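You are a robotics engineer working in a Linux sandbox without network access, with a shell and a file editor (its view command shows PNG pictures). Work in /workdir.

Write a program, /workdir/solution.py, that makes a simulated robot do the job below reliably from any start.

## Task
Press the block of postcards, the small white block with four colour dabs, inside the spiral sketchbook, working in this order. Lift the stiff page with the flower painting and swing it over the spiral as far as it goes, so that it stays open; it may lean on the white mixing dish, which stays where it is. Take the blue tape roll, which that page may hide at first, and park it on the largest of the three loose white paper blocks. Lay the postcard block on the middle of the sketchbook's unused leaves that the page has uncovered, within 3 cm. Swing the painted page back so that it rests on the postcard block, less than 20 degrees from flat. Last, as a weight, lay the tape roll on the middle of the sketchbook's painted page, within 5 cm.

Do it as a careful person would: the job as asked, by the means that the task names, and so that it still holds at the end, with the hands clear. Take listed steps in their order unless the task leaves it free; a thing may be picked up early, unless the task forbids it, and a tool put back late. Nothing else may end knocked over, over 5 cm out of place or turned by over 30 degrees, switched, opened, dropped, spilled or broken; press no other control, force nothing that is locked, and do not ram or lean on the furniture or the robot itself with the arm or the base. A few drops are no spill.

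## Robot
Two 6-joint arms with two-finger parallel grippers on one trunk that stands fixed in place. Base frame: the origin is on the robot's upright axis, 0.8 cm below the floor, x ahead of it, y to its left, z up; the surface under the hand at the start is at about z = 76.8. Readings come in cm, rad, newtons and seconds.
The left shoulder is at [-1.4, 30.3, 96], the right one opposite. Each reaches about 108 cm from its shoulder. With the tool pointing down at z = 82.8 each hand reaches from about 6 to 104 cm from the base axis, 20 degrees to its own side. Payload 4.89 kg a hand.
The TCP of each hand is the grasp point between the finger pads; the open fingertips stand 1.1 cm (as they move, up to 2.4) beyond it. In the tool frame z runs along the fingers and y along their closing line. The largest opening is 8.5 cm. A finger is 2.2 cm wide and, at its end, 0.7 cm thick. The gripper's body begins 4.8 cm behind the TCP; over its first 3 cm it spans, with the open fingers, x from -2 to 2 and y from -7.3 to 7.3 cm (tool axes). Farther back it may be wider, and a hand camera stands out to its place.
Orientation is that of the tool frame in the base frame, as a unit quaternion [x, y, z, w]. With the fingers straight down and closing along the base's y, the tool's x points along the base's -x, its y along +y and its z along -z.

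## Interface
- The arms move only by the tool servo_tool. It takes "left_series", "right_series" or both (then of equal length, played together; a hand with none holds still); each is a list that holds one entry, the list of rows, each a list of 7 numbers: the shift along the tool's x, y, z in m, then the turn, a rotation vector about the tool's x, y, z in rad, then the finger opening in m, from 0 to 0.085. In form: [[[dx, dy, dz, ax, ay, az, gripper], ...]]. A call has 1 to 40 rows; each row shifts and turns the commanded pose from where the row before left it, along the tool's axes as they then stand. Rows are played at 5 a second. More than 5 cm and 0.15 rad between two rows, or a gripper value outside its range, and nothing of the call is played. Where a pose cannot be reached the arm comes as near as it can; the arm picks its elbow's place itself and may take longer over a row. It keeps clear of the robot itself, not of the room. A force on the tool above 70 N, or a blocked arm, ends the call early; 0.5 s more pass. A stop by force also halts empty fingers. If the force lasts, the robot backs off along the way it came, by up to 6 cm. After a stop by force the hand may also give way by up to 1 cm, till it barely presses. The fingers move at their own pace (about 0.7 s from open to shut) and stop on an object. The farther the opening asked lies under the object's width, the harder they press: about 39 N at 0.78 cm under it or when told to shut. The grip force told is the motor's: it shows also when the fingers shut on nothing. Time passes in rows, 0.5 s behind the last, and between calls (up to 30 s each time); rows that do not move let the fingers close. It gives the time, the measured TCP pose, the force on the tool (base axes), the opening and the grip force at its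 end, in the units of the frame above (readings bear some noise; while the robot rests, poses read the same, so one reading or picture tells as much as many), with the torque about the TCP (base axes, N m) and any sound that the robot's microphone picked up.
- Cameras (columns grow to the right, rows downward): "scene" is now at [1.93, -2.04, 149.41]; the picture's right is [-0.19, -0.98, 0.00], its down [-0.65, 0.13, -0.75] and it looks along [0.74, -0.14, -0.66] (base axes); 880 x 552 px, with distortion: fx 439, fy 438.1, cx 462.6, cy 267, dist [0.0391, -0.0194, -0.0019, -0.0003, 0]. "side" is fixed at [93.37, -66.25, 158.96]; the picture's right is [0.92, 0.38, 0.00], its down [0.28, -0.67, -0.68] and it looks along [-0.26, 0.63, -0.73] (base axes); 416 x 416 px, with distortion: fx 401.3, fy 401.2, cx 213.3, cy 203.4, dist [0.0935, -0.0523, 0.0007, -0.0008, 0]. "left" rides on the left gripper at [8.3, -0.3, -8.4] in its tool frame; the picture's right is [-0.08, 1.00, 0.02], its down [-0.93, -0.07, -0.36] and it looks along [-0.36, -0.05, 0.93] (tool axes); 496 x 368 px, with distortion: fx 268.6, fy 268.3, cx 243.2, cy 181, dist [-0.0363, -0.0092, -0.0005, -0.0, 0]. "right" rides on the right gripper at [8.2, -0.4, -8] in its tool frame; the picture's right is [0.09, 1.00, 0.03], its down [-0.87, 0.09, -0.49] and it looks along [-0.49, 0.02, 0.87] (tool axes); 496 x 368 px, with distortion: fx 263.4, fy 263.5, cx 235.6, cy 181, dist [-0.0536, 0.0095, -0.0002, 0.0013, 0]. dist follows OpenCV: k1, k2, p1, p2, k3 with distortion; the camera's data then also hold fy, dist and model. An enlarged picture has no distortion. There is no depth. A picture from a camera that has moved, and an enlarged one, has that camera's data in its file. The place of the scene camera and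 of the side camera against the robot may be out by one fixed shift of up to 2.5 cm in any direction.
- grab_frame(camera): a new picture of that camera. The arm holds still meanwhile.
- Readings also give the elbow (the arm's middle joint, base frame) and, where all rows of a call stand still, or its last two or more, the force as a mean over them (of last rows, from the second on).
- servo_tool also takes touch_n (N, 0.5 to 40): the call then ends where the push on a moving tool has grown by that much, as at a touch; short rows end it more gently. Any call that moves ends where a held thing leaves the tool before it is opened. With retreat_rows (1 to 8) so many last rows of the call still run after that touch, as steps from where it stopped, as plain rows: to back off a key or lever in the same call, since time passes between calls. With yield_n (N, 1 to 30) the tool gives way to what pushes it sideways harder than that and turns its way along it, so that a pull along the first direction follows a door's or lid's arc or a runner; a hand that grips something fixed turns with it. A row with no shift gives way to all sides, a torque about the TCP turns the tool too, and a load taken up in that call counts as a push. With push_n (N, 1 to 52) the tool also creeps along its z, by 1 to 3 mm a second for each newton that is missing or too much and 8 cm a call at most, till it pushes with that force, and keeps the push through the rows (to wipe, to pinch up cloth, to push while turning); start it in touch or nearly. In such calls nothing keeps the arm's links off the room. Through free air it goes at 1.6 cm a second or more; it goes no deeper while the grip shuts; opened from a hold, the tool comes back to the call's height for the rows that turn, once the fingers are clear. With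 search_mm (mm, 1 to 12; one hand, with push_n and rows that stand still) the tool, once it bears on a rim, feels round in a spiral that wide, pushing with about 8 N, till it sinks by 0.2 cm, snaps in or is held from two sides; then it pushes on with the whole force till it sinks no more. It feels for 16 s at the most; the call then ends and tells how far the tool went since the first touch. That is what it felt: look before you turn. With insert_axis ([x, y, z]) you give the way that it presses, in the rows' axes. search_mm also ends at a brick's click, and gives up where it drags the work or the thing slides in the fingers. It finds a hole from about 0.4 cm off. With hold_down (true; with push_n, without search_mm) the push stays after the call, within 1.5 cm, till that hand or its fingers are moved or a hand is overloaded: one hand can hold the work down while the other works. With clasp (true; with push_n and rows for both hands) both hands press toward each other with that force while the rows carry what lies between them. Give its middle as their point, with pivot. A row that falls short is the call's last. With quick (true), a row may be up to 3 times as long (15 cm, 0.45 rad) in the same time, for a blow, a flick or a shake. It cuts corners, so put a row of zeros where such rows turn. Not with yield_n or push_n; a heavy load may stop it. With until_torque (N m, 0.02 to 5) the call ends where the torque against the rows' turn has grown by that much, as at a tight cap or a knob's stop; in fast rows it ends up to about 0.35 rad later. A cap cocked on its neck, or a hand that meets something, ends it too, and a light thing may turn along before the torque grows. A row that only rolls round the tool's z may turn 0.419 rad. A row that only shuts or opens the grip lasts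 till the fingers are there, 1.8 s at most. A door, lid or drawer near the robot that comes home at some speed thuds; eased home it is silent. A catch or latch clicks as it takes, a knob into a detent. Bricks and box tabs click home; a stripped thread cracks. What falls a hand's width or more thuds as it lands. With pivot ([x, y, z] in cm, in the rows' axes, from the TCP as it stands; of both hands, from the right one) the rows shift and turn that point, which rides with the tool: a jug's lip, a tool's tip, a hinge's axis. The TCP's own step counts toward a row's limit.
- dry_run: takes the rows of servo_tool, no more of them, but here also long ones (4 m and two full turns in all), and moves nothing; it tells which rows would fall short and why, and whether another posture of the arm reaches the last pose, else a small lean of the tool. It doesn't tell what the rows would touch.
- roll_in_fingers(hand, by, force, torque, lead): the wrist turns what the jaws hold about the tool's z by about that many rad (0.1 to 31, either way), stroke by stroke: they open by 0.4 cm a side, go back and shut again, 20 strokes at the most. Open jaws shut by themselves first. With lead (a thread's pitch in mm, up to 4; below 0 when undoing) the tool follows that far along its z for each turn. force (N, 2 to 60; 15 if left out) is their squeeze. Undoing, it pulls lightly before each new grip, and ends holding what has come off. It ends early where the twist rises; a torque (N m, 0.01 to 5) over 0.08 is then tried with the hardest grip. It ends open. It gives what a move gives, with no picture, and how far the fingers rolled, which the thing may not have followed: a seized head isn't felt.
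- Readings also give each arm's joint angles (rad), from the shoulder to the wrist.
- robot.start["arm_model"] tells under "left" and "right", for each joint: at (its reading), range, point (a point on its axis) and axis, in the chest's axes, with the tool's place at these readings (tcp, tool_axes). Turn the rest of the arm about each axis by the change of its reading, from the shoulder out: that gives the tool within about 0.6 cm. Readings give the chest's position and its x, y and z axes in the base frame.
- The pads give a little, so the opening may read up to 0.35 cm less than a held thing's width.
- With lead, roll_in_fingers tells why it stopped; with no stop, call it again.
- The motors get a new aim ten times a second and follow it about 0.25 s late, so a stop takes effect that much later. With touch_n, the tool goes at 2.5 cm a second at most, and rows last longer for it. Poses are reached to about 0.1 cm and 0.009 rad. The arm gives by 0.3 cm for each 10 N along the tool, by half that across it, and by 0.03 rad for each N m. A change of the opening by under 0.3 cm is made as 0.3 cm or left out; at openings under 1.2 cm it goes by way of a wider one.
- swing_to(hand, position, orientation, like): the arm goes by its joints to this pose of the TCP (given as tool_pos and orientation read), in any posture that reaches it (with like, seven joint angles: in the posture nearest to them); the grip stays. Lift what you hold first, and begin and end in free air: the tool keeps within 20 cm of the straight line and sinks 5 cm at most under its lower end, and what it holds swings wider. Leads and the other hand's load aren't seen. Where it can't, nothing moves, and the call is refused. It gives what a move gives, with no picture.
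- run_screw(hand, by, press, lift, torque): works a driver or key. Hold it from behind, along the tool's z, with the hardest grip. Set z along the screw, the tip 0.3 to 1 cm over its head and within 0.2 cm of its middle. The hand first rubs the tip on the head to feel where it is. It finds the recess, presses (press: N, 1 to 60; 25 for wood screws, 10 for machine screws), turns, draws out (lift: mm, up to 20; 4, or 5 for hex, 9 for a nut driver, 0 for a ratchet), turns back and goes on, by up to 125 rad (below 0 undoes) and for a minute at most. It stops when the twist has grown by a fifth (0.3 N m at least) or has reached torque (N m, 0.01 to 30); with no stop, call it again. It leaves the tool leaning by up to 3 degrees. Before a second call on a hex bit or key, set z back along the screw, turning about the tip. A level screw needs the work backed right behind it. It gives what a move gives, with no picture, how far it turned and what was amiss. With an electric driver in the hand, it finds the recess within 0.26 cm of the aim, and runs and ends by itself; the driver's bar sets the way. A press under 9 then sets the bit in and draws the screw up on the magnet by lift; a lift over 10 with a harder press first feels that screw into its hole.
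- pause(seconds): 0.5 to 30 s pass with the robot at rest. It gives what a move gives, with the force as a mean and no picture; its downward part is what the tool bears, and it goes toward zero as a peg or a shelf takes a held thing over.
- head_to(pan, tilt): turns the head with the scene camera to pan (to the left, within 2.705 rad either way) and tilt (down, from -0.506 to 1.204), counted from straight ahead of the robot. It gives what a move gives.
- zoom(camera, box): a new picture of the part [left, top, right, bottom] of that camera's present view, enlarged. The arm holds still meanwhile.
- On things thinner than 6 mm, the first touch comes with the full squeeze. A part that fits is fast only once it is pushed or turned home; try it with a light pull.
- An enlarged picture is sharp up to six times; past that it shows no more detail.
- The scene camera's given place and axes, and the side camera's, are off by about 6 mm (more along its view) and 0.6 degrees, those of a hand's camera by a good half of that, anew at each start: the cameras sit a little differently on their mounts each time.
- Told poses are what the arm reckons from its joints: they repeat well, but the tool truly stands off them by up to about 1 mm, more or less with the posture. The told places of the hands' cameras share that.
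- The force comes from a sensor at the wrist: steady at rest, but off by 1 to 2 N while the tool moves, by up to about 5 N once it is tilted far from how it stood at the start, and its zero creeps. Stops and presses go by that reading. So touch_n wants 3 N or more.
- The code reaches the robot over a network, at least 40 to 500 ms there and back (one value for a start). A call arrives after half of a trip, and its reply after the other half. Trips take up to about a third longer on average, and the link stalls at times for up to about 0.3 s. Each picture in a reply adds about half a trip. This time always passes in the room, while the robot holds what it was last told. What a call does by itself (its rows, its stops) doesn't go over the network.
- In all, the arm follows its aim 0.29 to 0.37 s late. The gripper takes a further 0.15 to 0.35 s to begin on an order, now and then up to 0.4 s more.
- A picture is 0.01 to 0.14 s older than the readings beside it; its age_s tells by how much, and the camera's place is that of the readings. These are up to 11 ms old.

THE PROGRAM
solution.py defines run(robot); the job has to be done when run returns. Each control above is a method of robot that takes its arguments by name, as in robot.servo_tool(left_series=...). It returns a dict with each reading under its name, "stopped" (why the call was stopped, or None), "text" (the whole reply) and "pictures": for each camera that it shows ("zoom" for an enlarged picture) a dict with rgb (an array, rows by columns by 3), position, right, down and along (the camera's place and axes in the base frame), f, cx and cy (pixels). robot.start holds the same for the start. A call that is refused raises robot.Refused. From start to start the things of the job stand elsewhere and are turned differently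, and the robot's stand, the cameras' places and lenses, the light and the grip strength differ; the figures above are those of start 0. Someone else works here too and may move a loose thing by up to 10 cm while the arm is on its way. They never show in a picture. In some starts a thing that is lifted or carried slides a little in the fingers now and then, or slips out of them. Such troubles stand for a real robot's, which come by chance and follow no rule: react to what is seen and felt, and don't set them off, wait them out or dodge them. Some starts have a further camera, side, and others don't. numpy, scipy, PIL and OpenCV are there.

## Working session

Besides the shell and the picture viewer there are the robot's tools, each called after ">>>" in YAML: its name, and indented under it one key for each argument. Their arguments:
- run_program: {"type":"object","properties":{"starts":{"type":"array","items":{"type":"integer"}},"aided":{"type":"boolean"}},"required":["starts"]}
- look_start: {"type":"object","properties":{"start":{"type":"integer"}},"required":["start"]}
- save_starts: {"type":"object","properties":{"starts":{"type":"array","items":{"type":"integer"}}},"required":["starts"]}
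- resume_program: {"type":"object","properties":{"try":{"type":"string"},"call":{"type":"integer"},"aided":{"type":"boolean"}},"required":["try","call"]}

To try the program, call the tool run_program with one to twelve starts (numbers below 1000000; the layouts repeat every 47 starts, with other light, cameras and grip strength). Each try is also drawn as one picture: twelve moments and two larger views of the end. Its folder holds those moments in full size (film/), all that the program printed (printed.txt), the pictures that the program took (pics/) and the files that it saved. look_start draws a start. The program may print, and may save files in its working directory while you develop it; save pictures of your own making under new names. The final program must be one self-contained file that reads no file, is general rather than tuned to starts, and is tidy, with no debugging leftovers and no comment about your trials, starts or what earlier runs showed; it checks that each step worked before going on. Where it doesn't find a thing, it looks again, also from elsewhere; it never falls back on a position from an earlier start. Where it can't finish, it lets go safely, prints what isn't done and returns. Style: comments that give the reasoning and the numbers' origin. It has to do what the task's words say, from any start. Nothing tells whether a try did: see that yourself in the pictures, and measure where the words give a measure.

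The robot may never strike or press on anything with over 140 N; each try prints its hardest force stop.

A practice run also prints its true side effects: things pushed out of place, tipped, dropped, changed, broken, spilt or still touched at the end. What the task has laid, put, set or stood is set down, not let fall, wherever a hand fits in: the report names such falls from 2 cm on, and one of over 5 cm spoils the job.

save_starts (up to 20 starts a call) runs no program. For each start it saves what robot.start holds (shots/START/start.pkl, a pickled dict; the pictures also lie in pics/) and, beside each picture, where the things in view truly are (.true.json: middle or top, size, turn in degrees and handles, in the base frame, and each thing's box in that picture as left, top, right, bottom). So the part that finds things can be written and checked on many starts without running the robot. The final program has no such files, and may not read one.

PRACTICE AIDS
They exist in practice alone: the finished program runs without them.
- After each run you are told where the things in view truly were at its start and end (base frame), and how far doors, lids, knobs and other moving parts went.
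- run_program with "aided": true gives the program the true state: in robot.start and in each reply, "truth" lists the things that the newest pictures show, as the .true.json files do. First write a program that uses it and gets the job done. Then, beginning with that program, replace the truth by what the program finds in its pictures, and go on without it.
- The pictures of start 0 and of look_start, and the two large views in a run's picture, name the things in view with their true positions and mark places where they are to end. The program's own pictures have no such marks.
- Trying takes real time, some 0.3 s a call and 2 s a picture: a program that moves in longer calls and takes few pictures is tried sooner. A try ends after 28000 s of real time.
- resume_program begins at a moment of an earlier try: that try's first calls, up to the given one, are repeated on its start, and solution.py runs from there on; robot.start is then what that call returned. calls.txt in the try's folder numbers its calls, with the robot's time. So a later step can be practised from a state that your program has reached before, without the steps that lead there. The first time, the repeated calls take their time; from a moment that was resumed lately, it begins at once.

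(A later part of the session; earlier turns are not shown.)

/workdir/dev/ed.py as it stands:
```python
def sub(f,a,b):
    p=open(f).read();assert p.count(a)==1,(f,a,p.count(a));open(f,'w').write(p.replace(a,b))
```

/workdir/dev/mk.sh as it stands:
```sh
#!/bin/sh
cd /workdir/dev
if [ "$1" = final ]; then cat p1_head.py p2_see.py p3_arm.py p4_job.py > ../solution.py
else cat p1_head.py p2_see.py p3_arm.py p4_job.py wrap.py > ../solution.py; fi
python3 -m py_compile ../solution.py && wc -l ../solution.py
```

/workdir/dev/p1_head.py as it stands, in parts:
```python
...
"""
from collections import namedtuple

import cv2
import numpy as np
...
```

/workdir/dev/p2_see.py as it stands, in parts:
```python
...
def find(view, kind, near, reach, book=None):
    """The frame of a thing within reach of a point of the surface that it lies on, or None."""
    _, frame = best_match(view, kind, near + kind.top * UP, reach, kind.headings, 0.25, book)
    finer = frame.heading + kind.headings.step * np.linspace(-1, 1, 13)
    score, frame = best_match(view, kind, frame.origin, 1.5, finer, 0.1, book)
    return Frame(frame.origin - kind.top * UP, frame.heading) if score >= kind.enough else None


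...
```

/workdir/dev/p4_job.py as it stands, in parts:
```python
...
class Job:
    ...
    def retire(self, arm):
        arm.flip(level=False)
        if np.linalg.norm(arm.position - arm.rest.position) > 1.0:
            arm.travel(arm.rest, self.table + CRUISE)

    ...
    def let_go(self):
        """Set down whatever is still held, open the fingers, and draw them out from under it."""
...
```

```bash
cd /workdir; head -c 29000 dev/p4_job.py
```

```text
# --------------------------------------------------------------------------------- hands on things

def fork_pose(book, angle, opening=None):
    """The jaws round the page's near edge, with the page at this angle lying on the lower finger.

    The fingers slant in at 45 degrees, 2 cm deep and 18 cm from the hinge.  A flat page crosses the gap
    aslant and needs it wide; near upright the gap is narrow, so that the page has no room to flop over.
    """
    axes = attitude(book.heading, 45, np.clip(90 - angle, -80, 80))
    edge = page_frame(book, angle).point(-PAGE_LENGTH / 2, -18.0)
    opening = opening or 3.0 + 4.0 * abs(np.cos(np.radians(angle)))
    return tip_pose(edge + 2.8 * axes[:, 2], axes, opening, finger=-np.clip((90 - angle) / 25, -1, 1))


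def wall_pose(place, axes, side, opening=0.0):
    """The jaws astride the left (+1) or right (-1) wall of a roll at this place, as deep as they go."""
    axes = place.axes @ turn(UP, -place.heading) @ axes
    wall = place.point(0, 0, 0.15) + side * (TAPE_RADIUS - TAPE_WALL / 2) * axes[:, 1]
    # A tilted finger, 2.2 cm wide, stands on its rear corner; its tip's middle is higher and further on.
    ahead = axes[:, 2] * [1, 1, 0]
    return tip_pose(wall + ahead + 1.1 * np.linalg.norm(ahead) * UP, axes, TAPE_WALL)._replace(opening=opening)


def lip_pose(cards, u, w, pitch, opening=0.0):
    """Fingers one over the other, sloping down by pitch, with the lower tip at (u, w) in a block's frame."""
    return tip_pose(cards.point(u, 0, w), attitude(cards.heading, 90 - pitch, -90), opening, finger=1)


def hook_poses(cards, half):
    """Over a block's overhanging end, down in front of it, in under it, and up clear of the table.

    The first two are steep, which keeps the wrist off the robot's own shoulder.
    """
    return [lip_pose(cards, -half - 1.0, 10.0, 38, 4.5), lip_pose(cards, -half - 2.2, -1.5, 38, 4.5),
            lip_pose(cards, PINCH - 0.4, -1.5, 22, 4.5), lip_pose(cards, PINCH, 2.0, 22, 3.5)]


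def squared(cards, heading):
    """A block's frame turned by quarters to about this heading, and half its length that way."""
    quarters = round(wrap(cards.heading - heading) / 90)
    return Frame(cards.origin, wrap(cards.heading - 90 * quarters)), POSTCARD[quarters % 2] / 2


# ----------------------------------------------------------------------------------------- the job

class Job:
    """Each step looks first and returns True if its goal holds.  If not, it acts and is run again."""

    def __init__(self, robot):
        self.robot = robot
        self.left, self.right = Arm(robot, "left"), Arm(robot, "right")
        self.table = TABLE_ABOUT    # the height of the table's top
        self.edge = None            # a frame on its near edge
        self.angle = None           # the page's angle from shut
        self.places = {}            # for each kind of thing, where it was last seen or put
        self.view = None            # the last close look

    # Looking

    def retire(self, arm):
        arm.flip(level=False)
        if np.linalg.norm(arm.position - arm.rest.position) > 1.0:
            arm.travel(arm.rest, self.table + CRUISE)

    def overview(self):
        """The working part of the table through the head's camera, with both arms out of the way."""
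        self.retire(self.left)
        self.retire(self.right)
        self.robot.head_to(pan=0.0, tilt=0.83)
        lens = self.robot.start["pictures"]["scene"]
        middle = np.array(lens["rgb"].shape[1::-1]) / 2
        half = middle * min(0.56 * lens["f"] / middle[0], 0.99)     # 29 degrees to either side
        box = np.r_[middle - half, middle + half].astype(int).tolist()
        return View(self.robot.zoom(camera="scene", box=box)["pictures"]["zoom"])

    def look(self, point, distance, axes=None):
        """A view of a point through the right hand's camera, from further off if the arm is too short."""
        arm = self.right
        self.retire(self.left)
        arm.flip(level=False)
        for span in (distance, distance + 12, distance + 24):
            for tool in ([] if axes is None else [axes]) + arm.attitudes(point):
                pose = arm.look_pose(point, span, tool)
                if arm.reaches([pose]):
                    arm.travel(pose, self.table + CRUISE)
                    return arm.view()
        raise Mishap("the place to look at is out of reach")

    def ground(self, kind, point):
        """The frame of the surface on which a thing would lie at this point."""
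        spot = np.r_[point[:2], self.table]
        if kind in (CARDS, TAPE):
            book = self.places[BOOK]
            u, v, _ = book.local(spot)
            if abs(u) < PAGE_LENGTH / 2 and -COVER[1] < v < 0:
                if self.angle < 90:
                    spot[2] = page_frame(book, self.angle).point(u, v)[2]
                    return Frame(spot, book.heading, self.angle)
                return Frame(spot + LEAVES_TOP * UP)
            if self.places[LARGE].gap(LARGE_BLOCK, spot) < 0:
                return Frame(spot + LARGE_BLOCK[2] * UP)
        return Frame(spot)

    def find(self, view, kind, near, reach):
        # A leaf is as wide as the large block is long, and could pass for it.
        return find(view, kind, near, reach, self.places.get(BOOK) if kind is LARGE else None)

    def leads(self, kind):
        """Ever wider looks for a thing; each gives a rough place, or None."""
        last = self.places.get(kind)
        if last:
            yield last
            near = self.ground(kind, last.origin).origin
            yield self.find(self.look(near, 48), kind, near, 25)
        middle = np.array([WORK_MIDDLE, 0.0, self.table])
        yield self.find(self.overview(), kind, middle, 45)
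        for offset in ((-14, -16, 0), (14, -16, 0), (14, 16, 0), (-14, 16, 0)):
            yield self.find(self.look(middle + offset, 55), kind, middle + offset, 30)

    def locate(self, kind):
        """A thing's place, from a close look with the thing in the middle of the picture."""
        for number, place in enumerate(self.leads(kind)):
            for _ in range(3):
                if place is None:
                    break
                aim = self.ground(kind, place.origin).origin
                # Seen aslant, the page shows its edge, and a block whose rim is faint shows its dark sides.
                slant = attitude(place.heading, 28) if kind is BOOK else attitude(0, 15) if number % 2 else None
                self.view = self.look(aim, kind.distance, slant)
                place = self.find(self.view, kind, aim, 13)
                if place and apart(place.origin, aim) < kind.distance / 10:
                    self.places[kind] = place
                    return place
        raise GiveUp(f"the {kind.name} is nowhere to be seen")

    def see_page(self):
        """Look at the sketchbook for its place and the page's angle."""
        book = self.locate(BOOK)
        angle = find_page_angle(self.view, book)
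        if angle is None:
            angle = find_page_angle(self.look(book.origin, 45, attitude(book.heading, 40)), book)
        if angle is None:
            raise Mishap("the page's edge does not show")
        self.angle = angle
        return book

    def survey(self):
        """Find the things roughly, then the table's height by a light touch on the large block."""
        view = self.overview()
        for kind in (BOOK, LARGE, CARDS):
            self.places[kind] = self.find(view, kind, np.array([WORK_MIDDLE, 0.0, self.table]), 45)
        arm = self.right
        block = self.locate(LARGE)
        arm.go(tip_pose(block.point(0, 0, LARGE_BLOCK[2] + 3.0), attitude(0), 4.5))
        if not arm.feel_down(7.0):
            raise Mishap("nothing was felt where the table should be")
        touched = arm.tips
        if self.locate(LARGE).gap(LARGE_BLOCK, touched) > -1.0:
            raise Mishap("the large block was not under the fingers")
        self.table = touched[2] - LARGE_BLOCK[2]
        return True

    # The page

    def turn_page(self, book, end):
        """Carry the page round its hinge and let it slide off the finger onto what it is to rest on."""
        # Starting 3 degrees early puts the page's edge midway between the fingertips.  Within 10 degrees
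        # of flat the lower one would scrape the book.
        start = np.clip(self.angle - 3 * np.sign(end - self.angle), 10, 170)
        arc = [fork_pose(book, angle) for angle in np.linspace(start, end, int(abs(end - start) / 5) + 2)]
        # Wide open at the end, the upper finger cannot press a page that has come to rest early.
        arc[-1] = fork_pose(book, end, WIDE)
        arm, other = (self.right, self.left) if self.right.reaches(arc) else (self.left, self.right)
        back = -5.0 * book.axes[:, 0]
        self.retire(other)
        arm.travel(shifted(arc[0], back), self.table + CRUISE)
        try:
            arm.go(*arc, step=2.0, touch_n=10)
        finally:
            arm.move(shifted(arm.pose, back), step=0.5)

    def open_page(self):
        book = self.see_page()
        if self.angle > 135:        # so far over, it has sunk onto the dish by its own weight
            self.places[TAPE] = Frame(book.point(0, -LEAF_MIDDLE))      # the first place to look for it
            return True
        self.turn_page(book, 160)
        return False

    def close_page(self):
        book = self.see_page()
        if self.angle < 20:
            return True
        self.turn_page(book, 10)
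        return False

    # The tape roll

    def check_hold(self, kind, thickness):
        if abs(self.right.opening - thickness) > 0.55:
            raise Mishap(f"the {kind.name} is not in the fingers")

    def bring_tape(self, goal):
        """Lay the roll on the goal's frame.  Returns True if it lay there already."""
        arm, book = self.right, self.places[BOOK]
        tape = self.ground(TAPE, self.locate(TAPE).origin)
        if apart(tape.origin, goal.origin) < 2.5:
            return True
        # The outer finger has to miss both the spiral on the left and the paint box on the right.
        side = 1 if book.local(tape.origin)[1] < -LEAF_MIDDLE - 2 else -1
        farther = max(tape.origin, goal.origin, key=lambda point: apart(point, arm.shoulder))
        axes = arm.easiest(farther, lambda tool: [shifted(wall_pose(end, tool, side), 5 * UP) for end in (tape, goal)])
        if axes is None:        # too far off for a grasp: draw it nearer by the top of its near wall
            inward = (arm.shoulder - tape.origin) * [1, 1, 0] / apart(arm.shoulder, tape.origin)
            arm.touch(tape.point(0, 0, TAPE_HEIGHT) + (TAPE_RADIUS - TAPE_WALL) * inward, 6 * inward, opening=1.5)
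            arm.drag(6 * inward)
            return False

        grasp = wall_pose(tape, axes, side, opening=5.2)
        arm.go(shifted(grasp, 3.0 * UP))
        arm.feel_down(6.0)
        if arm.position[2] > grasp.position[2] + TAPE_HEIGHT / 2:
            raise Mishap("a finger came down on top of the tape roll")
        arm.go(shifted(arm.pose, 0.5 * UP))     # in closing, the fingers reach 0.35 cm further
        arm.grip(0.0)
        self.check_hold(TAPE, TAPE_WALL)

        # The way leads round the near end of the spiral and the open page.  It runs just so high that a
        # roll that slips falls clear of the fingers, and is not swept along against other things.
        front = -PAGE_LENGTH / 2 - TAPE_RADIUS - 3.0
        corners = [Frame(book.point(min(u, front), v)) for u, v, _ in book.local(np.array([tape.origin, goal.origin]))]
        way = [shifted(wall_pose(place, axes, side), max(3.0, self.table + 4.4 - place.origin[2]) * UP)
               for place in (tape, corners[0], Frame(corners[1].origin, goal.heading, goal.slope), goal)]
        try:
            arm.go(way[0], step=1.2)
            arm.go(*way[1:], step=3.0)
            self.check_hold(TAPE, TAPE_WALL)
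        finally:
            self.places[TAPE] = Frame(arm.tips - side * TAPE_RADIUS * arm.axes[:, 1])
        arm.feel_down(6.0)
        arm.grip(4.5)
        arm.go(shifted(arm.pose, 4.0 * UP), step=1.5)
        return False

    def park_tape(self):
        return self.bring_tape(self.ground(TAPE, self.locate(LARGE).origin))

    def weigh_page(self):
        book = self.see_page()
        if self.angle >= 20:
            raise Mishap("the page does not lie flat")
        return self.bring_tape(self.ground(TAPE, book.point(0, -LEAF_MIDDLE)))

    # The postcard block

    def slide(self, cards, goal):
        """One stroke toward the goal, so short that the fingertips don't creep off the block's top."""
        arm = self.right
        shift = (goal - cards.origin) * [1, 1, 0]
        shift *= min(1.0, 14.0 / np.linalg.norm(shift), 6.0 / max(abs(shift @ cards.axes[:, 1]), 1.0))
        # Pressing beyond the middle keeps the fingers over the table when the block overhangs.
        spot = cards.point(0, 0, POSTCARD[2]) + 2.0 * self.edge.axes[:, 0] - 0.1 * shift
        arm.touch(spot, shift, opening=5.0)
        # A block that has been moved since the last look could be swept off the table.
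        if not dabs_show(arm.view(), cards):
            raise Mishap("the postcard block is not under the fingers as it was seen")
        arm.drag(shift)
        self.places[CARDS] = Frame(cards.origin + 0.9 * shift, cards.heading)

    def find_edge(self, cards):
        """Look for the table's near edge, working from the postcard block toward the robot."""
        near = Frame(np.r_[cards.origin[:2], self.table], self.places[BOOK].heading)
        for back in (14, 28, 4, 42):
            aim = Frame(near.point(-back, 0), near.heading)
            rough = find_table_edge(self.look(aim.origin, 45), aim, 15)
            # The close look is taken just as those at the block are, so that the camera's error cancels.
            edge = rough and find_table_edge(self.look(rough.point(INSET, 0), CARDS.distance), rough, 3)
            if edge:
                return edge
        raise GiveUp("the table's edge is nowhere to be seen")

    def way_to_edge(self, cards):
        """Where to slide the block next: toward the nearest spot of the edge at which the hand gets under it."""
        edge, large = self.edge, self.places[LARGE]
        facing, half = squared(cards, edge.heading)
        u, v, _ = edge.local(cards.origin)
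        outline = cards.outline(POSTCARD) - cards.origin
        room = min(1.5, large.gap(LARGE_BLOCK, cards.origin + outline) - 0.1)
        for aside in sorted(range(-24, 25, 2), key=abs):
            spot = edge.point(INSET, v + aside)
            # Less than 4 cm right of the robot's middle, the wrist may meet the trunk.
            if spot[1] > -4.0 or not self.right.reaches(hook_poses(Frame(spot, facing.heading), half), LEVEL):
                continue
            for route in ([spot], [edge.point(u, v + aside), spot]):
                passed = np.vstack([np.linspace(a, b, 15) for a, b in zip([cards.origin] + route, route)])
                if min(large.gap(LARGE_BLOCK, point + outline) for point in passed) > room:
                    return route[0]
        raise GiveUp("the postcard block has no free way to the table's edge")

    def slide_to_edge(self, cards):
        """Slide the block until its near end stands out over the table's edge.  Returns its place."""
        for _ in range(10):
            goal = self.way_to_edge(cards)
            along, across, _ = np.abs((goal - cards.origin) @ self.edge.axes)
            if along < 0.6 and across < 1.0:
                return cards
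            self.slide(cards, goal)
            cards = self.locate(CARDS)
        raise Mishap("the postcard block does not slide")

    def pinch_cards(self, cards):
        """Lift the overhanging end on the lower finger and shut the jaws.  Returns what squared() does."""
        arm = self.right
        facing, half = squared(cards, self.edge.heading)
        arm.flip(level=True)
        arm.go(hook_poses(facing, half)[0])
        now = self.find(arm.view(), CARDS, cards.origin, 6)
        if now is None or apart(now.origin, cards.origin) > 2.5:
            raise Mishap("the postcard block is no longer at the edge")
        # Turned on its side the camera errs another way, so the mean of both looks is better than either.
        facing = Frame((cards.origin + now.origin) / 2, facing.heading)
        _, before, under, raised = hook_poses(facing, half)
        arm.go(shifted(before, 4.0 * UP))
        arm.go(before, under, raised, step=0.5, touch_n=8)
        arm.grip(0.0)
        self.check_hold(CARDS, POSTCARD[2])
        return facing, half

    def carry_cards(self, facing, half):
        """Carry the pinched block from the edge to the middle of the leaves and lay it down."""
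        arm, book = self.right, self.places[BOOK]
        # Shutting the jaws has pushed the block 0.4 cm ahead.
        goal = Frame(book.point(-0.4, -LEAF_MIDDLE), book.heading)
        # It enters the book squarely, between the spiral and the paint box.
        lane = np.clip(book.local(facing.origin)[1], -LEAF_MIDDLE - 4, -LEAF_MIDDLE)
        gate = Frame(book.point(-COVER[0] / 2 - half - 1, lane), book.heading)
        way = [Frame(facing.point(4, 0), facing.heading), gate, goal]
        # With the lower tip 6 cm up, the knuckle and the block's drooping far end both clear the leaves
        # by 1 cm.  The parked roll, where it is in the way, asks for 2.3 cm more.
        passed = np.vstack([np.linspace(a.origin, b.origin, 20) for a, b in zip(way, way[1:])])
        height = 6.0 if min(apart(point, self.places[TAPE].origin) for point in passed) > 12.5 else 8.3
        try:
            arm.go(lip_pose(way[0], PINCH, height, 12), step=1.0)
            arm.go(*[lip_pose(place, PINCH, height, 12) for place in way[1:]], step=2.5)
            self.check_hold(CARDS, POSTCARD[2])
        finally:
            self.places[CARDS] = Frame(arm.tips - PINCH * goal.axes[:, 0])
        # The far end touches down first.  Then the jaws open, and the lower finger, ever steeper to keep
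        # the knuckle up, sinks with the near end and slips out from under it.
        arm.move(lip_pose(goal, PINCH, LEAVES_TOP + 4.0, 20), step=0.5, touch_n=6)
        arm.move(lip_pose(goal, PINCH, LEAVES_TOP + 2.4, 21, 3.0), step=0.5)
        arm.go(*[lip_pose(goal, u, LEAVES_TOP + 1.1, 28, 3.0) for u in (PINCH - 0.4, -half - 2.5)],
               step=0.5, touch_n=10)

    def lay_cards(self):
        book = self.places[BOOK]
        middle = book.point(0, -LEAF_MIDDLE)
        cards = self.locate(CARDS)
        if apart(cards.origin, middle) < 1.8:       # 3 cm are allowed, less the camera's error
            return True
        if self.edge is None:
            self.edge = self.find_edge(cards)
            cards = self.locate(CARDS)
        u, v, _ = book.local(cards.origin)
        if u > -PAGE_LENGTH / 2 - 3 and abs(v + LEAF_MIDDLE) < 10:
            self.slide(cards, middle)               # its far end is up on the leaves already
            self.see_page()
        else:
            self.carry_cards(*self.pinch_cards(self.slide_to_edge(cards)))
        return False

    # Keeping on

    def let_go(self):
        """Set down whatever is still held, open the fingers, and draw them out from under it."""
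        arm = self.right
        if arm.asked == 0.0:
            if arm.opening > 0.3:
                arm.feel_down(max(arm.tips[2] - self.table - 0.5, 0.0))
            arm.grip(4.5)
        if arm.level:
            arm.move(shifted(arm.pose, -5.0 * arm.axes[:, 2] * [1, 1, 0]), step=0.5)

    def achieve(self, step):
        for _ in range(10):
            try:
                if step():
                    return
            except (Mishap, self.robot.Refused) as mishap:
                print(f"Once more, because {mishap}.")
                self.let_go()
        raise GiveUp("ten attempts did not do it")


def run(robot):
    job = Job(robot)
    steps = [(job.survey, "finding the things"),
             (job.open_page, "opening the painted page"),
             (job.park_tape, "parking the tape roll on the large block"),
             (job.lay_cards, "laying the postcard block on the leaves"),
             (job.close_page, "swinging the page back"),
             (job.weigh_page, "laying the tape roll on the page")]
    try:
        while steps:
            job.achieve(steps[0][0])
            steps.pop(0)
        print("The postcard block is pressed in the sketchbook, under the tape roll.")
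    except GiveUp as reason:
        print(f"Stopped: {reason}.  Not done: {', '.join(words for _, words in steps)}.")
        job.let_go()
    job.retire(job.right)
    job.retire(job.left)
```

```bash
cd /workdir; tail -c +29001 dev/p4_job.py; cat dev/wrap.py; cat dev/lg.sh
```

```text
# ---- development wrapper: logs against the truth when aided ----
import pickle as _pickle
np.set_printoptions(precision=1, suppress=True, linewidth=200)
_T = {}
_LOG = []
_N = [0]
_VIEWS = []
def _say(*a):
    _LOG.append('%3d ' % _N[0] + ' '.join(str(x) for x in a))
class _Spy:
    def __init__(s, r):
        s._r = r; s.start = r.start; s.Refused = r.Refused; s._note(r.start)
    def _note(s, rep, name=''):
        for t in rep.get('truth') or []:
            o = _T.get(t['name'])
            if o and t['name'] in ('masking tape', 'large paper block', 'postcard block', 'sketchbook', 'painted page'):
                d = np.array(t['centre']) - o['centre']
                if np.linalg.norm(d) > .25:
                    _say('      ', t['name'], 'moved', d, 'to', t['centre'], {k: t[k] for k in ('now', 'yaw', 'tilt', 'foot_top_z') if k in t})
            _T[t['name']] = t
    def __getattr__(s, name):
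        f = getattr(s._r, name)
        def call(**kw):
            rep = f(**kw); _N[0] += 1
            if name in ('servo_tool', 'swing_to'):
                h = 'left' if 'left_series' in kw else 'right'
                _say('   ', name, h, 't', rep['time_s'], rep[h + '_tool_pos'], 'F', rep[h + '_force'], 'op', rep[h + '_opening'], {k: v for k, v in kw.items() if k in ('touch_n', 'push_n')}, (rep['stopped'] or '')[8:75], [v for k, v in rep.items() if 'sound' in k or 'hear' in k] or '')
            s._note(rep, name)
            return rep
        return call
_find, _best, _angle, _edge, _run, _achieve = find, best_match, find_page_angle, find_table_edge, run, Job.achieve
_S = [0]
def best_match(*a):
    r = _best(*a); _S[0] = r[0]; return r
def _keep(what, view, *args):
    _VIEWS.append((what, _N[0], view.camera, view.layers[..., 3].astype('u1'), args, dict(_T)))
def find(view, kind, near, reach, book=None):
    f = _find(view, kind, near, reach, book)
    _keep('find', view, kind.name, near.copy(), reach)
    name = {'tape roll': 'masking tape'}.get(kind.name, kind.name)
    t = _T.get(name); err = ''
    if f and t:
        c = _T['painted page']['pivot'] if kind is BOOK else t['centre']
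        err = 'err %s %.1f' % ((f.origin - c)[:2], wrap(f.heading - t['yaw'] - 90, 180) * (kind is not TAPE))
    _say('FIND', kind.name, 'reach', reach, 'score %.2f' % _S[0], f and f.origin, err)
    return f
def find_page_angle(view, book):
    a = _angle(view, book); _keep('angle', view, book.origin.copy(), book.heading)
    _say('ANGLE', a, 'true', _T.get('painted page', {}).get('now')); return a
def find_table_edge(view, near, reach):
    f = _edge(view, near, reach); _keep('edge', view, near.origin.copy(), near.heading, reach); e = ''
    if f and _T:
        b = Frame(_T['sketchbook']['centre'], _T['sketchbook']['yaw'] + 90); e = (b.local(f.origin), round(f.heading - b.heading, 1))
    _say('EDGE', f and f.origin, e); return f
_still = dabs_show
def dabs_show(view, frame):
    r = _still(view, frame); _keep('still', view, 'c', frame.origin.copy(), frame.heading)
    _say('STILL', r); return r
def _ach(self, step):
    _say('STEP', step.__name__)
    _achieve(self, step)
    if step.__name__ == 'survey' and _T: _say('TABLE err %.2f' % (self.table - _T['sketchbook']['foot_top_z'][0]))
Job.achieve = _ach
_print = print
def print(*a):
    _say('SAYS', *a); _print(_N[0], *a)
def run(robot):
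    try:
        _run(_Spy(robot))
    finally:
        open('log.txt', 'w').write('\n'.join(_LOG) + '\n')
        _pickle.dump(_VIEWS, open('views.pkl', 'wb'))
#!/bin/sh
# lg.sh run from to
awk -v a=$2 -v b=$3 '$1>=a && $1<=b' /workdir/runs/$1/log.txt | sed 's/servo_tool right//; s/(right hand): the force on the tool changed.*/touch/; s/foot_top_z/z/; s/  */ /g' | cut -c1-160
```

```bash
cd /workdir; ls runs | tail -12; ls runs/019* | head -30
```

```text
016_start13
016_start4
017_start0
018_start4
019_start13
019_start19
019_start29
019_start30
019_start33
019_start39
019_start42
019_start46
runs/019_start13:
calls.txt
film
film.png
log.txt
pics
printed.txt
solution.py
views.pkl

runs/019_start19:
calls.txt
film
film.png
log.txt
pics
printed.txt
solution.py
views.pkl

runs/019_start29:
calls.txt
film
film.png
log.txt
pics
printed.txt
solution.py
views.pkl
```

```bash
cd /workdir; for s in 13 19 29 30 33 39 42 46; do echo == $s; grep -E 'SAYS' runs/019_start$s/log.txt | cut -c1-220; done; dev/lg.sh 019_start13 58 84
```

```text
== 13
 25 SAYS Once more, because the tape roll is not in the fingers.
 71 SAYS Once more, because the right hand was stopped (stopped in row 18 (right hand): the held thing left the tool; the commanded pose is now the measured one).
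112 SAYS The postcard block is pressed in the sketchbook, under the tape roll.
== 19
 98 SAYS The postcard block is pressed in the sketchbook, under the tape roll.
== 29
 96 SAYS The postcard block is pressed in the sketchbook, under the tape roll.
== 30
 25 SAYS Once more, because the tape roll is not in the fingers.
107 SAYS The postcard block is pressed in the sketchbook, under the tape roll.
== 33
103 SAYS The postcard block is pressed in the sketchbook, under the tape roll.
== 39
100 SAYS The postcard block is pressed in the sketchbook, under the tape roll.
== 42
 89 SAYS The postcard block is pressed in the sketchbook, under the tape roll.
== 46
 27 SAYS Once more, because the right hand was stopped (stopped in row 5 (right hand): the held thing left the tool; the commanded pose is now the measured one).
116 SAYS The postcard block is pressed in the sketchbook, under the tape roll.
 58 STILL True
 59 t 144.4 [51.3, -26.84, 79.27] F [3.3, -0.4, 9.0] op 5.06 {'push_n': 9} 
 59 postcard block moved [-3.7 0.5 -0.1] to [49.2, -26.2, 76.7] {'yaw': -96.0, 'tilt': 0, 'z': [76.2, 77.2]}
 60 t 146.3 [51.02, -26.84, 80.86] F [-0.1, 0.2, -0.4] op 4.99 {} 
 61 t 148.7 [49.22, -26.32, 92.68] F [0.3, -0.3, 0.0] op 8.51 {} 
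 62 FIND postcard block reach 13 score 0.82 [ 49.2 -26.5 76.4] err [ 0.1 -0.3] -0.7
 63 t 152.0 [58.03, -21.12, 110.04] F [-0.3, -0.2, -0.2] op 8.51 {} 
 64 swing_to right t 156.9 [58.03, -21.02, 110.04] F [-3.6, 2.8, 1.8] op 8.51 {} 
 65 t 159.3 [40.52, -25.45, 89.4] F [-2.4, 2.1, 1.0] op 4.51 {} 
 66 FIND postcard block reach 6 score 0.50 [ 49.5 -26.1 76.4] err [0.4 0.1] -0.7
 67 t 161.3 [39.38, -25.12, 82.05] F [-2.5, 1.9, 1.0] op 4.51 {} 
 68 t 167.1 [43.69, -25.6, 80.75] F [-3.0, 2.2, 0.6] op 3.52 {'touch_n': 8} 
 68 postcard block moved [ 0.6 -0.1 1.5] to [49.7, -26.3, 78.2] {'yaw': -96.0, 'tilt': 11, 'z': [76.4, 80.1]}
 69 t 168.8 [43.69, -25.6, 80.75] F [-3.2, 2.0, 0.8] op 0.8 {} 
 69 postcard block moved [ 0.4 -0.1 0.6] to [50.1, -26.4, 78.8] {'yaw': -96.0, 'tilt': 16, 'z': [76.4, 81.3]}
 70 t 170.5 [46.79, -26.06, 82.87] F [-3.6, 2.6, 0.6] op 0.8 {} 
 70 postcard block moved [ 3.8 -0.4 2. ] to [53.9, -26.8, 80.8] {'yaw': -96.0, 'tilt': 18, 'z': [78.4, 83.3]}
 71 t 174.9 [87.12, -24.08, 82.96] F [-3.0, 2.6, 1.6] op 0.0 {} in row 18 (right hand): the held thing left the tool; the commanded 
 71 postcard block moved [42.6 1.4 -3.2] to [96.5, -25.4, 77.6] {'yaw': -95.0, 'tilt': 0, 'z': [77.2, 78.0]}
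 71 SAYS Once more, because the right hand was stopped (stopped in row 18 (right hand): the held thing left the tool; the commanded pose is now the measured one
 72 t 176.6 [87.1, -24.09, 82.97] F [-3.0, 2.6, 1.4] op 4.54 {} 
 73 t 179.4 [82.23, -23.6, 82.98] F [-2.4, 2.2, 1.3] op 4.54 {} 
 74 t 182.9 [58.02, -20.96, 110.02] F [-2.5, 2.4, 1.2] op 4.54 {} 
 75 swing_to right t 187.7 [58.0, -20.97, 110.03] F [-0.8, 0.8, -0.4] op 4.54 {} 
 76 t 191.0 [89.56, -25.35, 92.94] F [-1.5, 0.1, 0.5] op 8.51 {} 
 77 FIND postcard block reach 13 score 0.75 [ 96.7 -25.7 77.2] err [ 0.2 -0.3] 0.0
 78 t 193.4 [92.64, -26.13, 93.05] F [-1.2, 0.3, 0.5] op 8.51 {} 
 79 FIND postcard block reach 13 score 0.81 [ 96.6 -25.7 77.2] err [ 0.1 -0.3] 0.0
 80 t 196.0 [98.39, -26.15, 82.51] F [-1.1, 0.7, 0.5] op 5.06 {} 
 81 t 199.1 [98.37, -26.18, 80.31] F [-1.7, 0.6, 1.7] op 5.06 {'touch_n': 4} in row 12 touch
 82 STILL True
 83 t 202.2 [95.9, -25.3, 80.32] F [3.1, -0.7, 8.9] op 5.09 {'push_n': 9} 
 83 postcard block moved [-2.3 0.7 0. ] to [94.2, -24.7, 77.6] {'yaw': -95.0, 'tilt': 0, 'z': [77.2, 78.0]}
 84 t 204.0 [95.69, -25.26, 81.79] F [-0.9, 0.4, -0.1] op 5.06 {} 
```

```bash
cd /workdir/dev; cat ed.py; python3 - <<'E'
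from ed import sub
sub('p1_head.py', "from collections import namedtuple\n", "from collections import namedtuple\nfrom contextlib import suppress\n")
sub('p2_see.py', '''    """The frame of a thing within reach of a point of the surface that it lies on, or None."""''',
'''    """The frame of a thing within reach of a point of the surface that it lies on, or None.

    Given the sketchbook's frame, places on the book and behind it are left out.
    """''')
sub('p4_job.py', '''    def overview(self):
        """The working part of the table through the head's camera, with both arms out of the way."""
        self.retire(self.left)
        self.retire(self.right)
''', '''    def clear_hands(self):
        self.retire(self.left)
        self.retire(self.right)
        return True

    def overview(self):
        """The working part of the table through the head's camera, with both arms out of the way."""
        self.clear_hands()
''')
sub('p4_job.py', '''             (job.weigh_page, "laying the tape roll on the page")]''', '''             (job.weigh_page, "laying the tape roll on the page"),
             (job.clear_hands, "taking the hands away")]''')
sub('p4_job.py', '''        job.let_go()
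    job.retire(job.right)
    job.retire(job.left)''', '''        with suppress(Mishap, robot.Refused):
            job.let_go()
            job.clear_hands()''')
E
./mk.sh
```

```text
def sub(f,a,b):
    p=open(f).read();assert p.count(a)==1,(f,a,p.count(a));open(f,'w').write(p.replace(a,b))
976 ../solution.py
```

>>> run_program:
  starts: [6,7,11,12,14,15,16,17,18,20,21,22]
  aided: true

```text
start 6: the program ran to its end; ended at 258 s after 97 calls; force stops 0; side effects: none; picture: runs/020_start6/film.png
truly, at the start (base frame, cm): painted page middle [94.6, -15.6, 81.4], turned to 28.2 degrees (shut 0.0, open 180.0); masking tape middle [94.4, -16.2, 77.4], turned -91.0 degrees; large paper block middle [63.1, 14.4, 75.9], turned 82.0 degrees; postcard block middle [57.4, -19.6, 75.7], turned -91.0 degrees; sketchbook middle [94.6, -16.6, 76.3], turned -90.0 degrees; crimson paint pan middle [81.3, -35.5, 76.2], turned -95.0 degrees; ochre yellow paint pan middle [81.0, -39.9, 76.2], turned -94.0 degrees; forest green paint pan middle [80.6, -44.4, 76.2], turned -95.0 degrees; white paint pan middle [80.3, -48.8, 76.2], turned -94.0 degrees; rose madder paint pan middle [84.1, -35.5, 76.2], turned -94.0 degrees; lemon yellow paint pan middle [83.7, -40.0, 76.2], turned -94.0 degrees; pine green paint pan middle [83.4, -44.7, 76.2], turned -94.0 degrees; blue grey paint pan middle [83.0, -49.2, 76.2], turned -94.0 degrees; carmine paint pan middle [86.8, -36.0, 76.2], turned -94.0 degrees; olive green paint pan middle [86.4, -40.5, 76.2], turned -94.0 degrees; black paint pan middle [86.1, -44.9, 76.2], turned -94.0 degrees
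truly, at the end (base frame, cm): painted page middle [94.9, -16.9, 77.7], turned to 7.9 degrees (shut 0.0, open 180.0); masking tape middle [95.3, -16.9, 79.0], turned -100.0 degrees; large paper block middle [63.1, 14.3, 75.9], turned 82.0 degrees; postcard block middle [94.7, -17.0, 76.6], turned -90.0 degrees; sketchbook middle [94.9, -16.7, 76.3], turned -90.0 degrees
truly, parts that move: painted page turns from 0 (shut) to 180 (open) degrees: 28.2 at the start, 7.8 to 163.4 on the way, 7.9 at the end; sketchbook cover turns from 0 (shut) to 180 (open) degrees: 180 at the start, 180 to 180 on the way, 180 at the end
97 The postcard block is pressed in the sketchbook, under the tape roll.

start 7: the program ran to its end; ended at 332 s after 118 calls; force stops 0; side effects: none; picture: runs/020_start7/film.png
truly, at the start (base frame, cm): painted page middle [93.3, -14.1, 81.5], turned to 28.2 degrees (shut 0.0, open 180.0); masking tape middle [93.1, -14.6, 77.5], turned -94.0 degrees; large paper block middle [59.0, 15.8, 75.9], turned 26.0 degrees; postcard block middle [59.9, -18.5, 75.8], turned -94.0 degrees; sketchbook middle [93.2, -15.1, 76.3], turned -93.0 degrees
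truly, at the end (base frame, cm): painted page middle [93.4, -15.3, 77.8], turned to 8.0 degrees (shut 0.0, open 180.0); masking tape middle [93.7, -15.1, 79.1], turned -98.0 degrees; large paper block middle [59.0, 15.8, 75.9], turned 26.0 degrees; postcard block middle [93.5, -15.3, 76.6], turned -94.0 degrees; sketchbook middle [93.4, -15.1, 76.3], turned -93.0 degrees
truly, parts that move: painted page turns from 0 (shut) to 180 (open) degrees: 28.2 at the start, 8 to 161.8 on the way, 8 at the end; sketchbook cover turns from 0 (shut) to 180 (open) degrees: 180 at the start, 180 to 180 on the way, 180 at the end
23 Once more, because a finger came down on top of the tape roll.
35 Once more, because the right hand was stopped (stopped in row 8 (right hand): the held thing left the tool; the commanded pose is now the measured one).
118 The postcard block is pressed in the sketchbook, under the tape roll.

start 11: the program ran to its end; ended at 254 s after 97 calls; force stops 0; side effects: none; picture: runs/020_start11/film.png
truly, at the start (base frame, cm): painted page middle [92.3, -11.5, 81.4], turned to 28.2 degrees (shut 0.0, open 180.0); masking tape middle [92.1, -12.0, 77.4], turned -89.0 degrees; large paper block middle [60.6, 13.4, 75.9], turned -57.0 degrees; postcard block middle [64.9, -19.4, 75.7], turned -89.0 degrees; sketchbook middle [92.3, -12.5, 76.3], turned -88.0 degrees
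truly, at the end (base frame, cm): painted page middle [92.5, -12.8, 77.6], turned to 7.3 degrees (shut 0.0, open 180.0); masking tape middle [92.4, -13.3, 79.0], turned -87.0 degrees; large paper block middle [60.6, 13.4, 75.9], turned -57.0 degrees; postcard block middle [92.3, -13.2, 76.6], turned -88.0 degrees; sketchbook middle [92.5, -12.5, 76.3], turned -88.0 degrees
truly, parts that move: painted page turns from 0 (shut) to 180 (open) degrees: 28.2 at the start, 7.3 to 155.8 on the way, 7.3 at the end; sketchbook cover turns from 0 (shut) to 180 (open) degrees: 180 at the start, 180 to 180 on the way, 180 at the end
97 The postcard block is pressed in the sketchbook, under the tape roll.

start 12: the program ran to its end; ended at 279 s after 97 calls; force stops 0; side effects: none; picture: runs/020_start12/film.png
truly, at the start (base frame, cm): painted page middle [91.6, 1.5, 82.1], turned to 28.2 degrees (shut 0.0, open 180.0); masking tape middle [91.5, 0.9, 78.1], turned -86.0 degrees; large paper block middle [65.6, 23.1, 76.6], turned -170.0 degrees; postcard block middle [61.1, -10.9, 76.5], turned -86.0 degrees; sketchbook middle [91.7, 0.5, 77.0], turned -85.0 degrees; crimson paint pan middle [77.7, -20.3, 76.9], turned -85.0 degrees; ochre yellow paint pan middle [78.1, -24.7, 76.9], turned -85.0 degrees; rose madder paint pan middle [80.4, -19.9, 76.9], turned -85.0 degrees; lemon yellow paint pan middle [80.8, -24.4, 76.9], turned -85.0 degrees; forest green paint pan middle [78.5, -29.2, 76.9], turned -85.0 degrees; carmine paint pan middle [83.2, -19.9, 76.9], turned -85.0 degrees; pine green paint pan middle [81.2, -29.0, 76.9], turned -85.0 degrees; olive green paint pan middle [83.6, -24.4, 76.9], turned -85.0 degrees; white paint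 pan middle [78.9, -33.6, 76.9], turned -85.0 degrees; vermilion paint pan middle [85.9, -19.4, 76.9], turned -85.0 degrees; black paint pan middle [84.0, -28.8, 76.9], turned -85.0 degrees
truly, at the end (base frame, cm): painted page middle [91.9, 0.3, 78.4], turned to 7.7 degrees (shut 0.0, open 180.0); masking tape middle [92.0, -0.2, 79.8], turned -84.0 degrees; large paper block middle [65.6, 23.0, 76.6], turned -170.0 degrees; postcard block middle [91.7, 0.1, 77.3], turned -85.0 degrees; sketchbook middle [91.9, 0.5, 77.0], turned -85.0 degrees
truly, parts that move: painted page turns from 0 (shut) to 180 (open) degrees: 28.2 at the start, 7.7 to 157.3 on the way, 7.7 at the end; sketchbook cover turns from 0 (shut) to 180 (open) degrees: 180 at the start, 180 to 180 on the way, 180 at the end
97 The postcard block is pressed in the sketchbook, under the tape roll.

start 14: the program ran to its end; ended at 276 s after 105 calls; force stops 0; side effects: none; picture: runs/020_start14/film.png
truly, at the start (base frame, cm): painted page middle [96.4, -14.7, 82.1], turned to 28.2 degrees (shut 0.0, open 180.0); masking tape middle [96.2, -15.2, 78.1], turned -95.0 degrees; large paper block middle [68.4, 10.2, 76.5], turned -109.0 degrees; postcard block middle [58.7, -21.1, 76.4], turned -95.0 degrees; sketchbook middle [96.3, -15.7, 76.9], turned -94.0 degrees
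truly, at the end (base frame, cm): painted page middle [96.5, -16.0, 78.5], turned to 8.6 degrees (shut 0.0, open 180.0); masking tape middle [96.4, -15.4, 79.7], turned -95.0 degrees; large paper block middle [68.4, 10.2, 76.5], turned -109.0 degrees; postcard block middle [96.5, -15.5, 77.2], turned -94.0 degrees; sketchbook middle [96.5, -15.7, 76.9], turned -94.0 degrees
truly, parts that move: painted page turns from 0 (shut) to 180 (open) degrees: 28.2 at the start, 8.6 to 157.5 on the way, 8.6 at the end; sketchbook cover turns from 0 (shut) to 180 (open) degrees: 180 at the start, 180 to 180 on the way, 180 at the end
85 Once more, because a finger came down on top of the tape roll.
105 The postcard block is pressed in the sketchbook, under the tape roll.

start 15: the program ran to its end; ended at 284 s after 106 calls; force stops 0; side effects: none; picture: runs/020_start15/film.png
truly, at the start (base frame, cm): painted page middle [96.3, -12.6, 81.9], turned to 28.2 degrees (shut 0.0, open 180.0); masking tape middle [96.1, -13.2, 77.9], turned -93.0 degrees; large paper block middle [67.1, 14.5, 76.4], turned -171.0 degrees; postcard block middle [71.9, -20.4, 76.3], turned -93.0 degrees; sketchbook middle [96.3, -13.6, 76.8], turned -92.0 degrees
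truly, at the end (base frame, cm): painted page middle [96.6, -13.9, 78.2], turned to 7.7 degrees (shut 0.0, open 180.0); masking tape middle [96.9, -14.0, 79.5], turned -96.0 degrees; large paper block middle [67.1, 14.4, 76.4], turned -171.0 degrees; postcard block middle [96.9, -14.1, 77.1], turned -92.0 degrees; sketchbook middle [96.6, -13.6, 76.8], turned -92.0 degrees
truly, parts that move: painted page turns from 0 (shut) to 180 (open) degrees: 28.2 at the start, 7.7 to 158.7 on the way, 7.7 at the end; sketchbook cover turns from 0 (shut) to 180 (open) degrees: 180 at the start, 180 to 180 on the way, 180 at the end
106 The postcard block is pressed in the sketchbook, under the tape roll.

start 16: the program ran to its end; ended at 273 s after 92 calls; force stops 0; side effects: none; picture: runs/020_start16/film.png
truly, at the start (base frame, cm): painted page middle [97.9, -3.6, 81.2], turned to 28.2 degrees (shut 0.0, open 180.0); masking tape middle [97.7, -4.2, 77.2], turned -88.0 degrees; large paper block middle [62.1, 12.0, 75.7], turned 135.0 degrees; postcard block middle [56.6, -10.0, 75.6], turned -88.0 degrees; sketchbook middle [98.0, -4.6, 76.1], turned -87.0 degrees
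truly, at the end (base frame, cm): painted page middle [98.4, -4.9, 77.6], turned to 8.2 degrees (shut 0.0, open 180.0); masking tape middle [98.6, -4.5, 78.9], turned -98.0 degrees; large paper block middle [62.1, 12.0, 75.7], turned 135.0 degrees; postcard block middle [98.4, -4.6, 76.4], turned -87.0 degrees; sketchbook middle [98.4, -4.6, 76.1], turned -87.0 degrees
truly, parts that move: painted page turns from 0 (shut) to 180 (open) degrees: 28.2 at the start, 8.2 to 157.9 on the way, 8.2 at the end; sketchbook cover turns from 0 (shut) to 180 (open) degrees: 180 at the start, 180 to 180 on the way, 180 at the end
92 The postcard block is pressed in the sketchbook, under the tape roll.

start 17: the program ran to its end; ended at 267 s after 104 calls; force stops 0; side effects: none; picture: runs/020_start17/film.png
truly, at the start (base frame, cm): painted page middle [93.8, -20.4, 82.1], turned to 28.2 degrees (shut 0.0, open 180.0); masking tape middle [93.6, -20.9, 78.1], turned -96.0 degrees; large paper block middle [60.9, -3.2, 76.6], turned 2.0 degrees; postcard block middle [69.7, -24.7, 76.4], turned -96.0 degrees; sketchbook middle [93.8, -21.4, 77.0], turned -95.0 degrees; crimson paint pan middle [77.6, -40.3, 76.9], turned -89.0 degrees; ochre yellow paint pan middle [77.7, -44.7, 76.9], turned -89.0 degrees; rose madder paint pan middle [80.4, -40.1, 76.9], turned -89.0 degrees; forest green paint pan middle [77.8, -49.2, 76.9], turned -89.0 degrees; lemon yellow paint pan middle [80.5, -44.6, 76.9], turned -89.0 degrees; carmine paint pan middle [83.1, -40.3, 76.9], turned -89.0 degrees; pine green paint pan middle [80.6, -49.3, 76.9], turned -89.0 degrees; olive green paint pan middle [83.2, -44.8, 76.9], turned -89.0 degrees; white paint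 pan middle [77.9, -53.6, 76.9], turned -89.0 degrees; vermilion paint pan middle [85.8, -40.0, 76.9], turned -89.0 degrees; black paint pan middle [83.3, -49.2, 76.9], turned -89.0 degrees
truly, at the end (base frame, cm): painted page middle [94.0, -21.7, 78.5], turned to 8.2 degrees (shut 0.0, open 180.0); masking tape middle [93.2, -21.6, 79.8], turned -95.0 degrees; large paper block middle [60.9, -3.2, 76.6], turned 2.0 degrees; postcard block middle [93.3, -21.4, 77.3], turned -94.0 degrees; sketchbook middle [94.0, -21.4, 77.0], turned -95.0 degrees
truly, parts that move: painted page turns from 0 (shut) to 180 (open) degrees: 28.2 at the start, 8.1 to 156.3 on the way, 8.2 at the end; sketchbook cover turns from 0 (shut) to 180 (open) degrees: 180 at the start, 180 to 180 on the way, 180 at the end
104 The postcard block is pressed in the sketchbook, under the tape roll.

start 18: the program ran to its end; ended at 299 s after 104 calls; force stops 0; side effects: none; picture: runs/020_start18/film.png
truly, at the start (base frame, cm): painted page middle [93.2, -18.6, 82.1], turned to 28.2 degrees (shut 0.0, open 180.0); masking tape middle [92.9, -19.1, 78.1], turned -93.0 degrees; large paper block middle [65.3, -0.1, 76.6], turned 129.0 degrees; postcard block middle [67.0, -21.0, 76.4], turned -93.0 degrees; sketchbook middle [93.1, -19.6, 77.0], turned -92.0 degrees
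truly, at the end (base frame, cm): painted page middle [93.4, -19.8, 78.5], turned to 8.6 degrees (shut 0.0, open 180.0); masking tape middle [93.1, -19.7, 79.8], turned -85.0 degrees; large paper block middle [65.3, -0.1, 76.6], turned 129.0 degrees; postcard block middle [93.3, -19.4, 77.2], turned -92.0 degrees; sketchbook middle [93.4, -19.6, 77.0], turned -92.0 degrees
truly, parts that move: painted page turns from 0 (shut) to 180 (open) degrees: 28.2 at the start, 8.6 to 156.1 on the way, 8.6 at the end; sketchbook cover turns from 0 (shut) to 180 (open) degrees: 180 at the start, 180 to 180 on the way, 180 at the end
104 The postcard block is pressed in the sketchbook, under the tape roll.

start 20: the program ran to its end; ended at 245 s after 97 calls; force stops 0; side effects: none; picture: runs/020_start20/film.png
truly, at the start (base frame, cm): painted page middle [95.7, -18.8, 81.7], turned to 28.2 degrees (shut 0.0, open 180.0); masking tape middle [95.4, -19.3, 77.7], turned -96.0 degrees; large paper block middle [60.0, 2.4, 76.2], turned 106.0 degrees; postcard block middle [66.5, -28.3, 76.1], turned -96.0 degrees; sketchbook middle [95.6, -19.8, 76.6], turned -95.0 degrees
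truly, at the end (base frame, cm): painted page middle [95.7, -20.1, 78.1], turned to 8.1 degrees (shut 0.0, open 180.0); masking tape middle [94.9, -20.2, 79.4], turned -91.0 degrees; large paper block middle [60.0, 2.4, 76.2], turned 106.0 degrees; postcard block middle [95.1, -19.9, 76.9], turned -96.0 degrees; sketchbook middle [95.7, -19.8, 76.6], turned -95.0 degrees
truly, parts that move: painted page turns from 0 (shut) to 180 (open) degrees: 28.2 at the start, 8 to 158.2 on the way, 8.1 at the end; sketchbook cover turns from 0 (shut) to 180 (open) degrees: 180 at the start, 180 to 180 on the way, 180 at the end
97 The postcard block is pressed in the sketchbook, under the tape roll.

start 21: the program ran to its end; ended at 252 s after 97 calls; force stops 0; side effects: none; picture: runs/020_start21/film.png
truly, at the start (base frame, cm): painted page middle [96.8, -7.6, 82.8], turned to 28.2 degrees (shut 0.0, open 180.0); masking tape middle [96.6, -8.2, 78.8], turned -89.0 degrees; large paper block middle [66.0, 14.0, 77.2], turned -55.0 degrees; postcard block middle [59.1, -10.3, 77.1], turned -89.0 degrees; sketchbook middle [96.8, -8.6, 77.6], turned -89.0 degrees; white paint pan middle [85.9, -40.1, 77.5], turned -95.0 degrees; forest green paint pan middle [86.3, -35.7, 77.5], turned -95.0 degrees; ochre yellow paint pan middle [86.6, -31.2, 77.5], turned -95.0 degrees; blue grey paint pan middle [88.6, -40.5, 77.5], turned -95.0 degrees; crimson paint pan middle [87.0, -26.8, 77.5], turned -95.0 degrees; pine green paint pan middle [89.0, -36.0, 77.5], turned -95.0 degrees; lemon yellow paint pan middle [89.4, -31.4, 77.5], turned -95.0 degrees
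truly, at the end (base frame, cm): painted page middle [97.1, -8.9, 79.1], turned to 7.9 degrees (shut 0.0, open 180.0); masking tape middle [97.1, -9.1, 80.4], turned -90.0 degrees; large paper block middle [66.0, 14.0, 77.2], turned -55.0 degrees; postcard block middle [96.6, -8.9, 77.9], turned -88.0 degrees; sketchbook middle [97.1, -8.6, 77.6], turned -88.0 degrees
truly, parts that move: painted page turns from 0 (shut) to 180 (open) degrees: 28.2 at the start, 7.9 to 156.6 on the way, 7.9 at the end; sketchbook cover turns from 0 (shut) to 180 (open) degrees: 180 at the start, 180 to 180 on the way, 180 at the end
97 The postcard block is pressed in the sketchbook, under the tape roll.

start 22: the program ran to its end; ended at 249 s after 97 calls; force stops 0; side effects: none; picture: runs/020_start22/film.png
truly, at the start (base frame, cm): painted page middle [98.3, -11.4, 81.1], turned to 28.2 degrees (shut 0.0, open 180.0); masking tape middle [98.0, -11.9, 77.1], turned -92.0 degrees; large paper block middle [63.0, 15.1, 75.6], turned -28.0 degrees; postcard block middle [70.9, -17.8, 75.4], turned -92.0 degrees; sketchbook middle [98.2, -12.4, 75.9], turned -91.0 degrees
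truly, at the end (base frame, cm): painted page middle [98.5, -12.7, 77.3], turned to 7.6 degrees (shut 0.0, open 180.0); masking tape middle [98.2, -13.6, 78.7], turned -89.0 degrees; large paper block middle [63.0, 15.1, 75.6], turned -28.0 degrees; postcard block middle [97.6, -12.9, 76.2], turned -92.0 degrees; sketchbook middle [98.5, -12.4, 75.9], turned -91.0 degrees
truly, parts that move: painted page turns from 0 (shut) to 180 (open) degrees: 28.2 at the start, 7.5 to 159.6 on the way, 7.6 at the end; sketchbook cover turns from 0 (shut) to 180 (open) degrees: 180 at the start, 180 to 180 on the way, 180 at the end
97 The postcard block is pressed in the sketchbook, under the tape roll.
```

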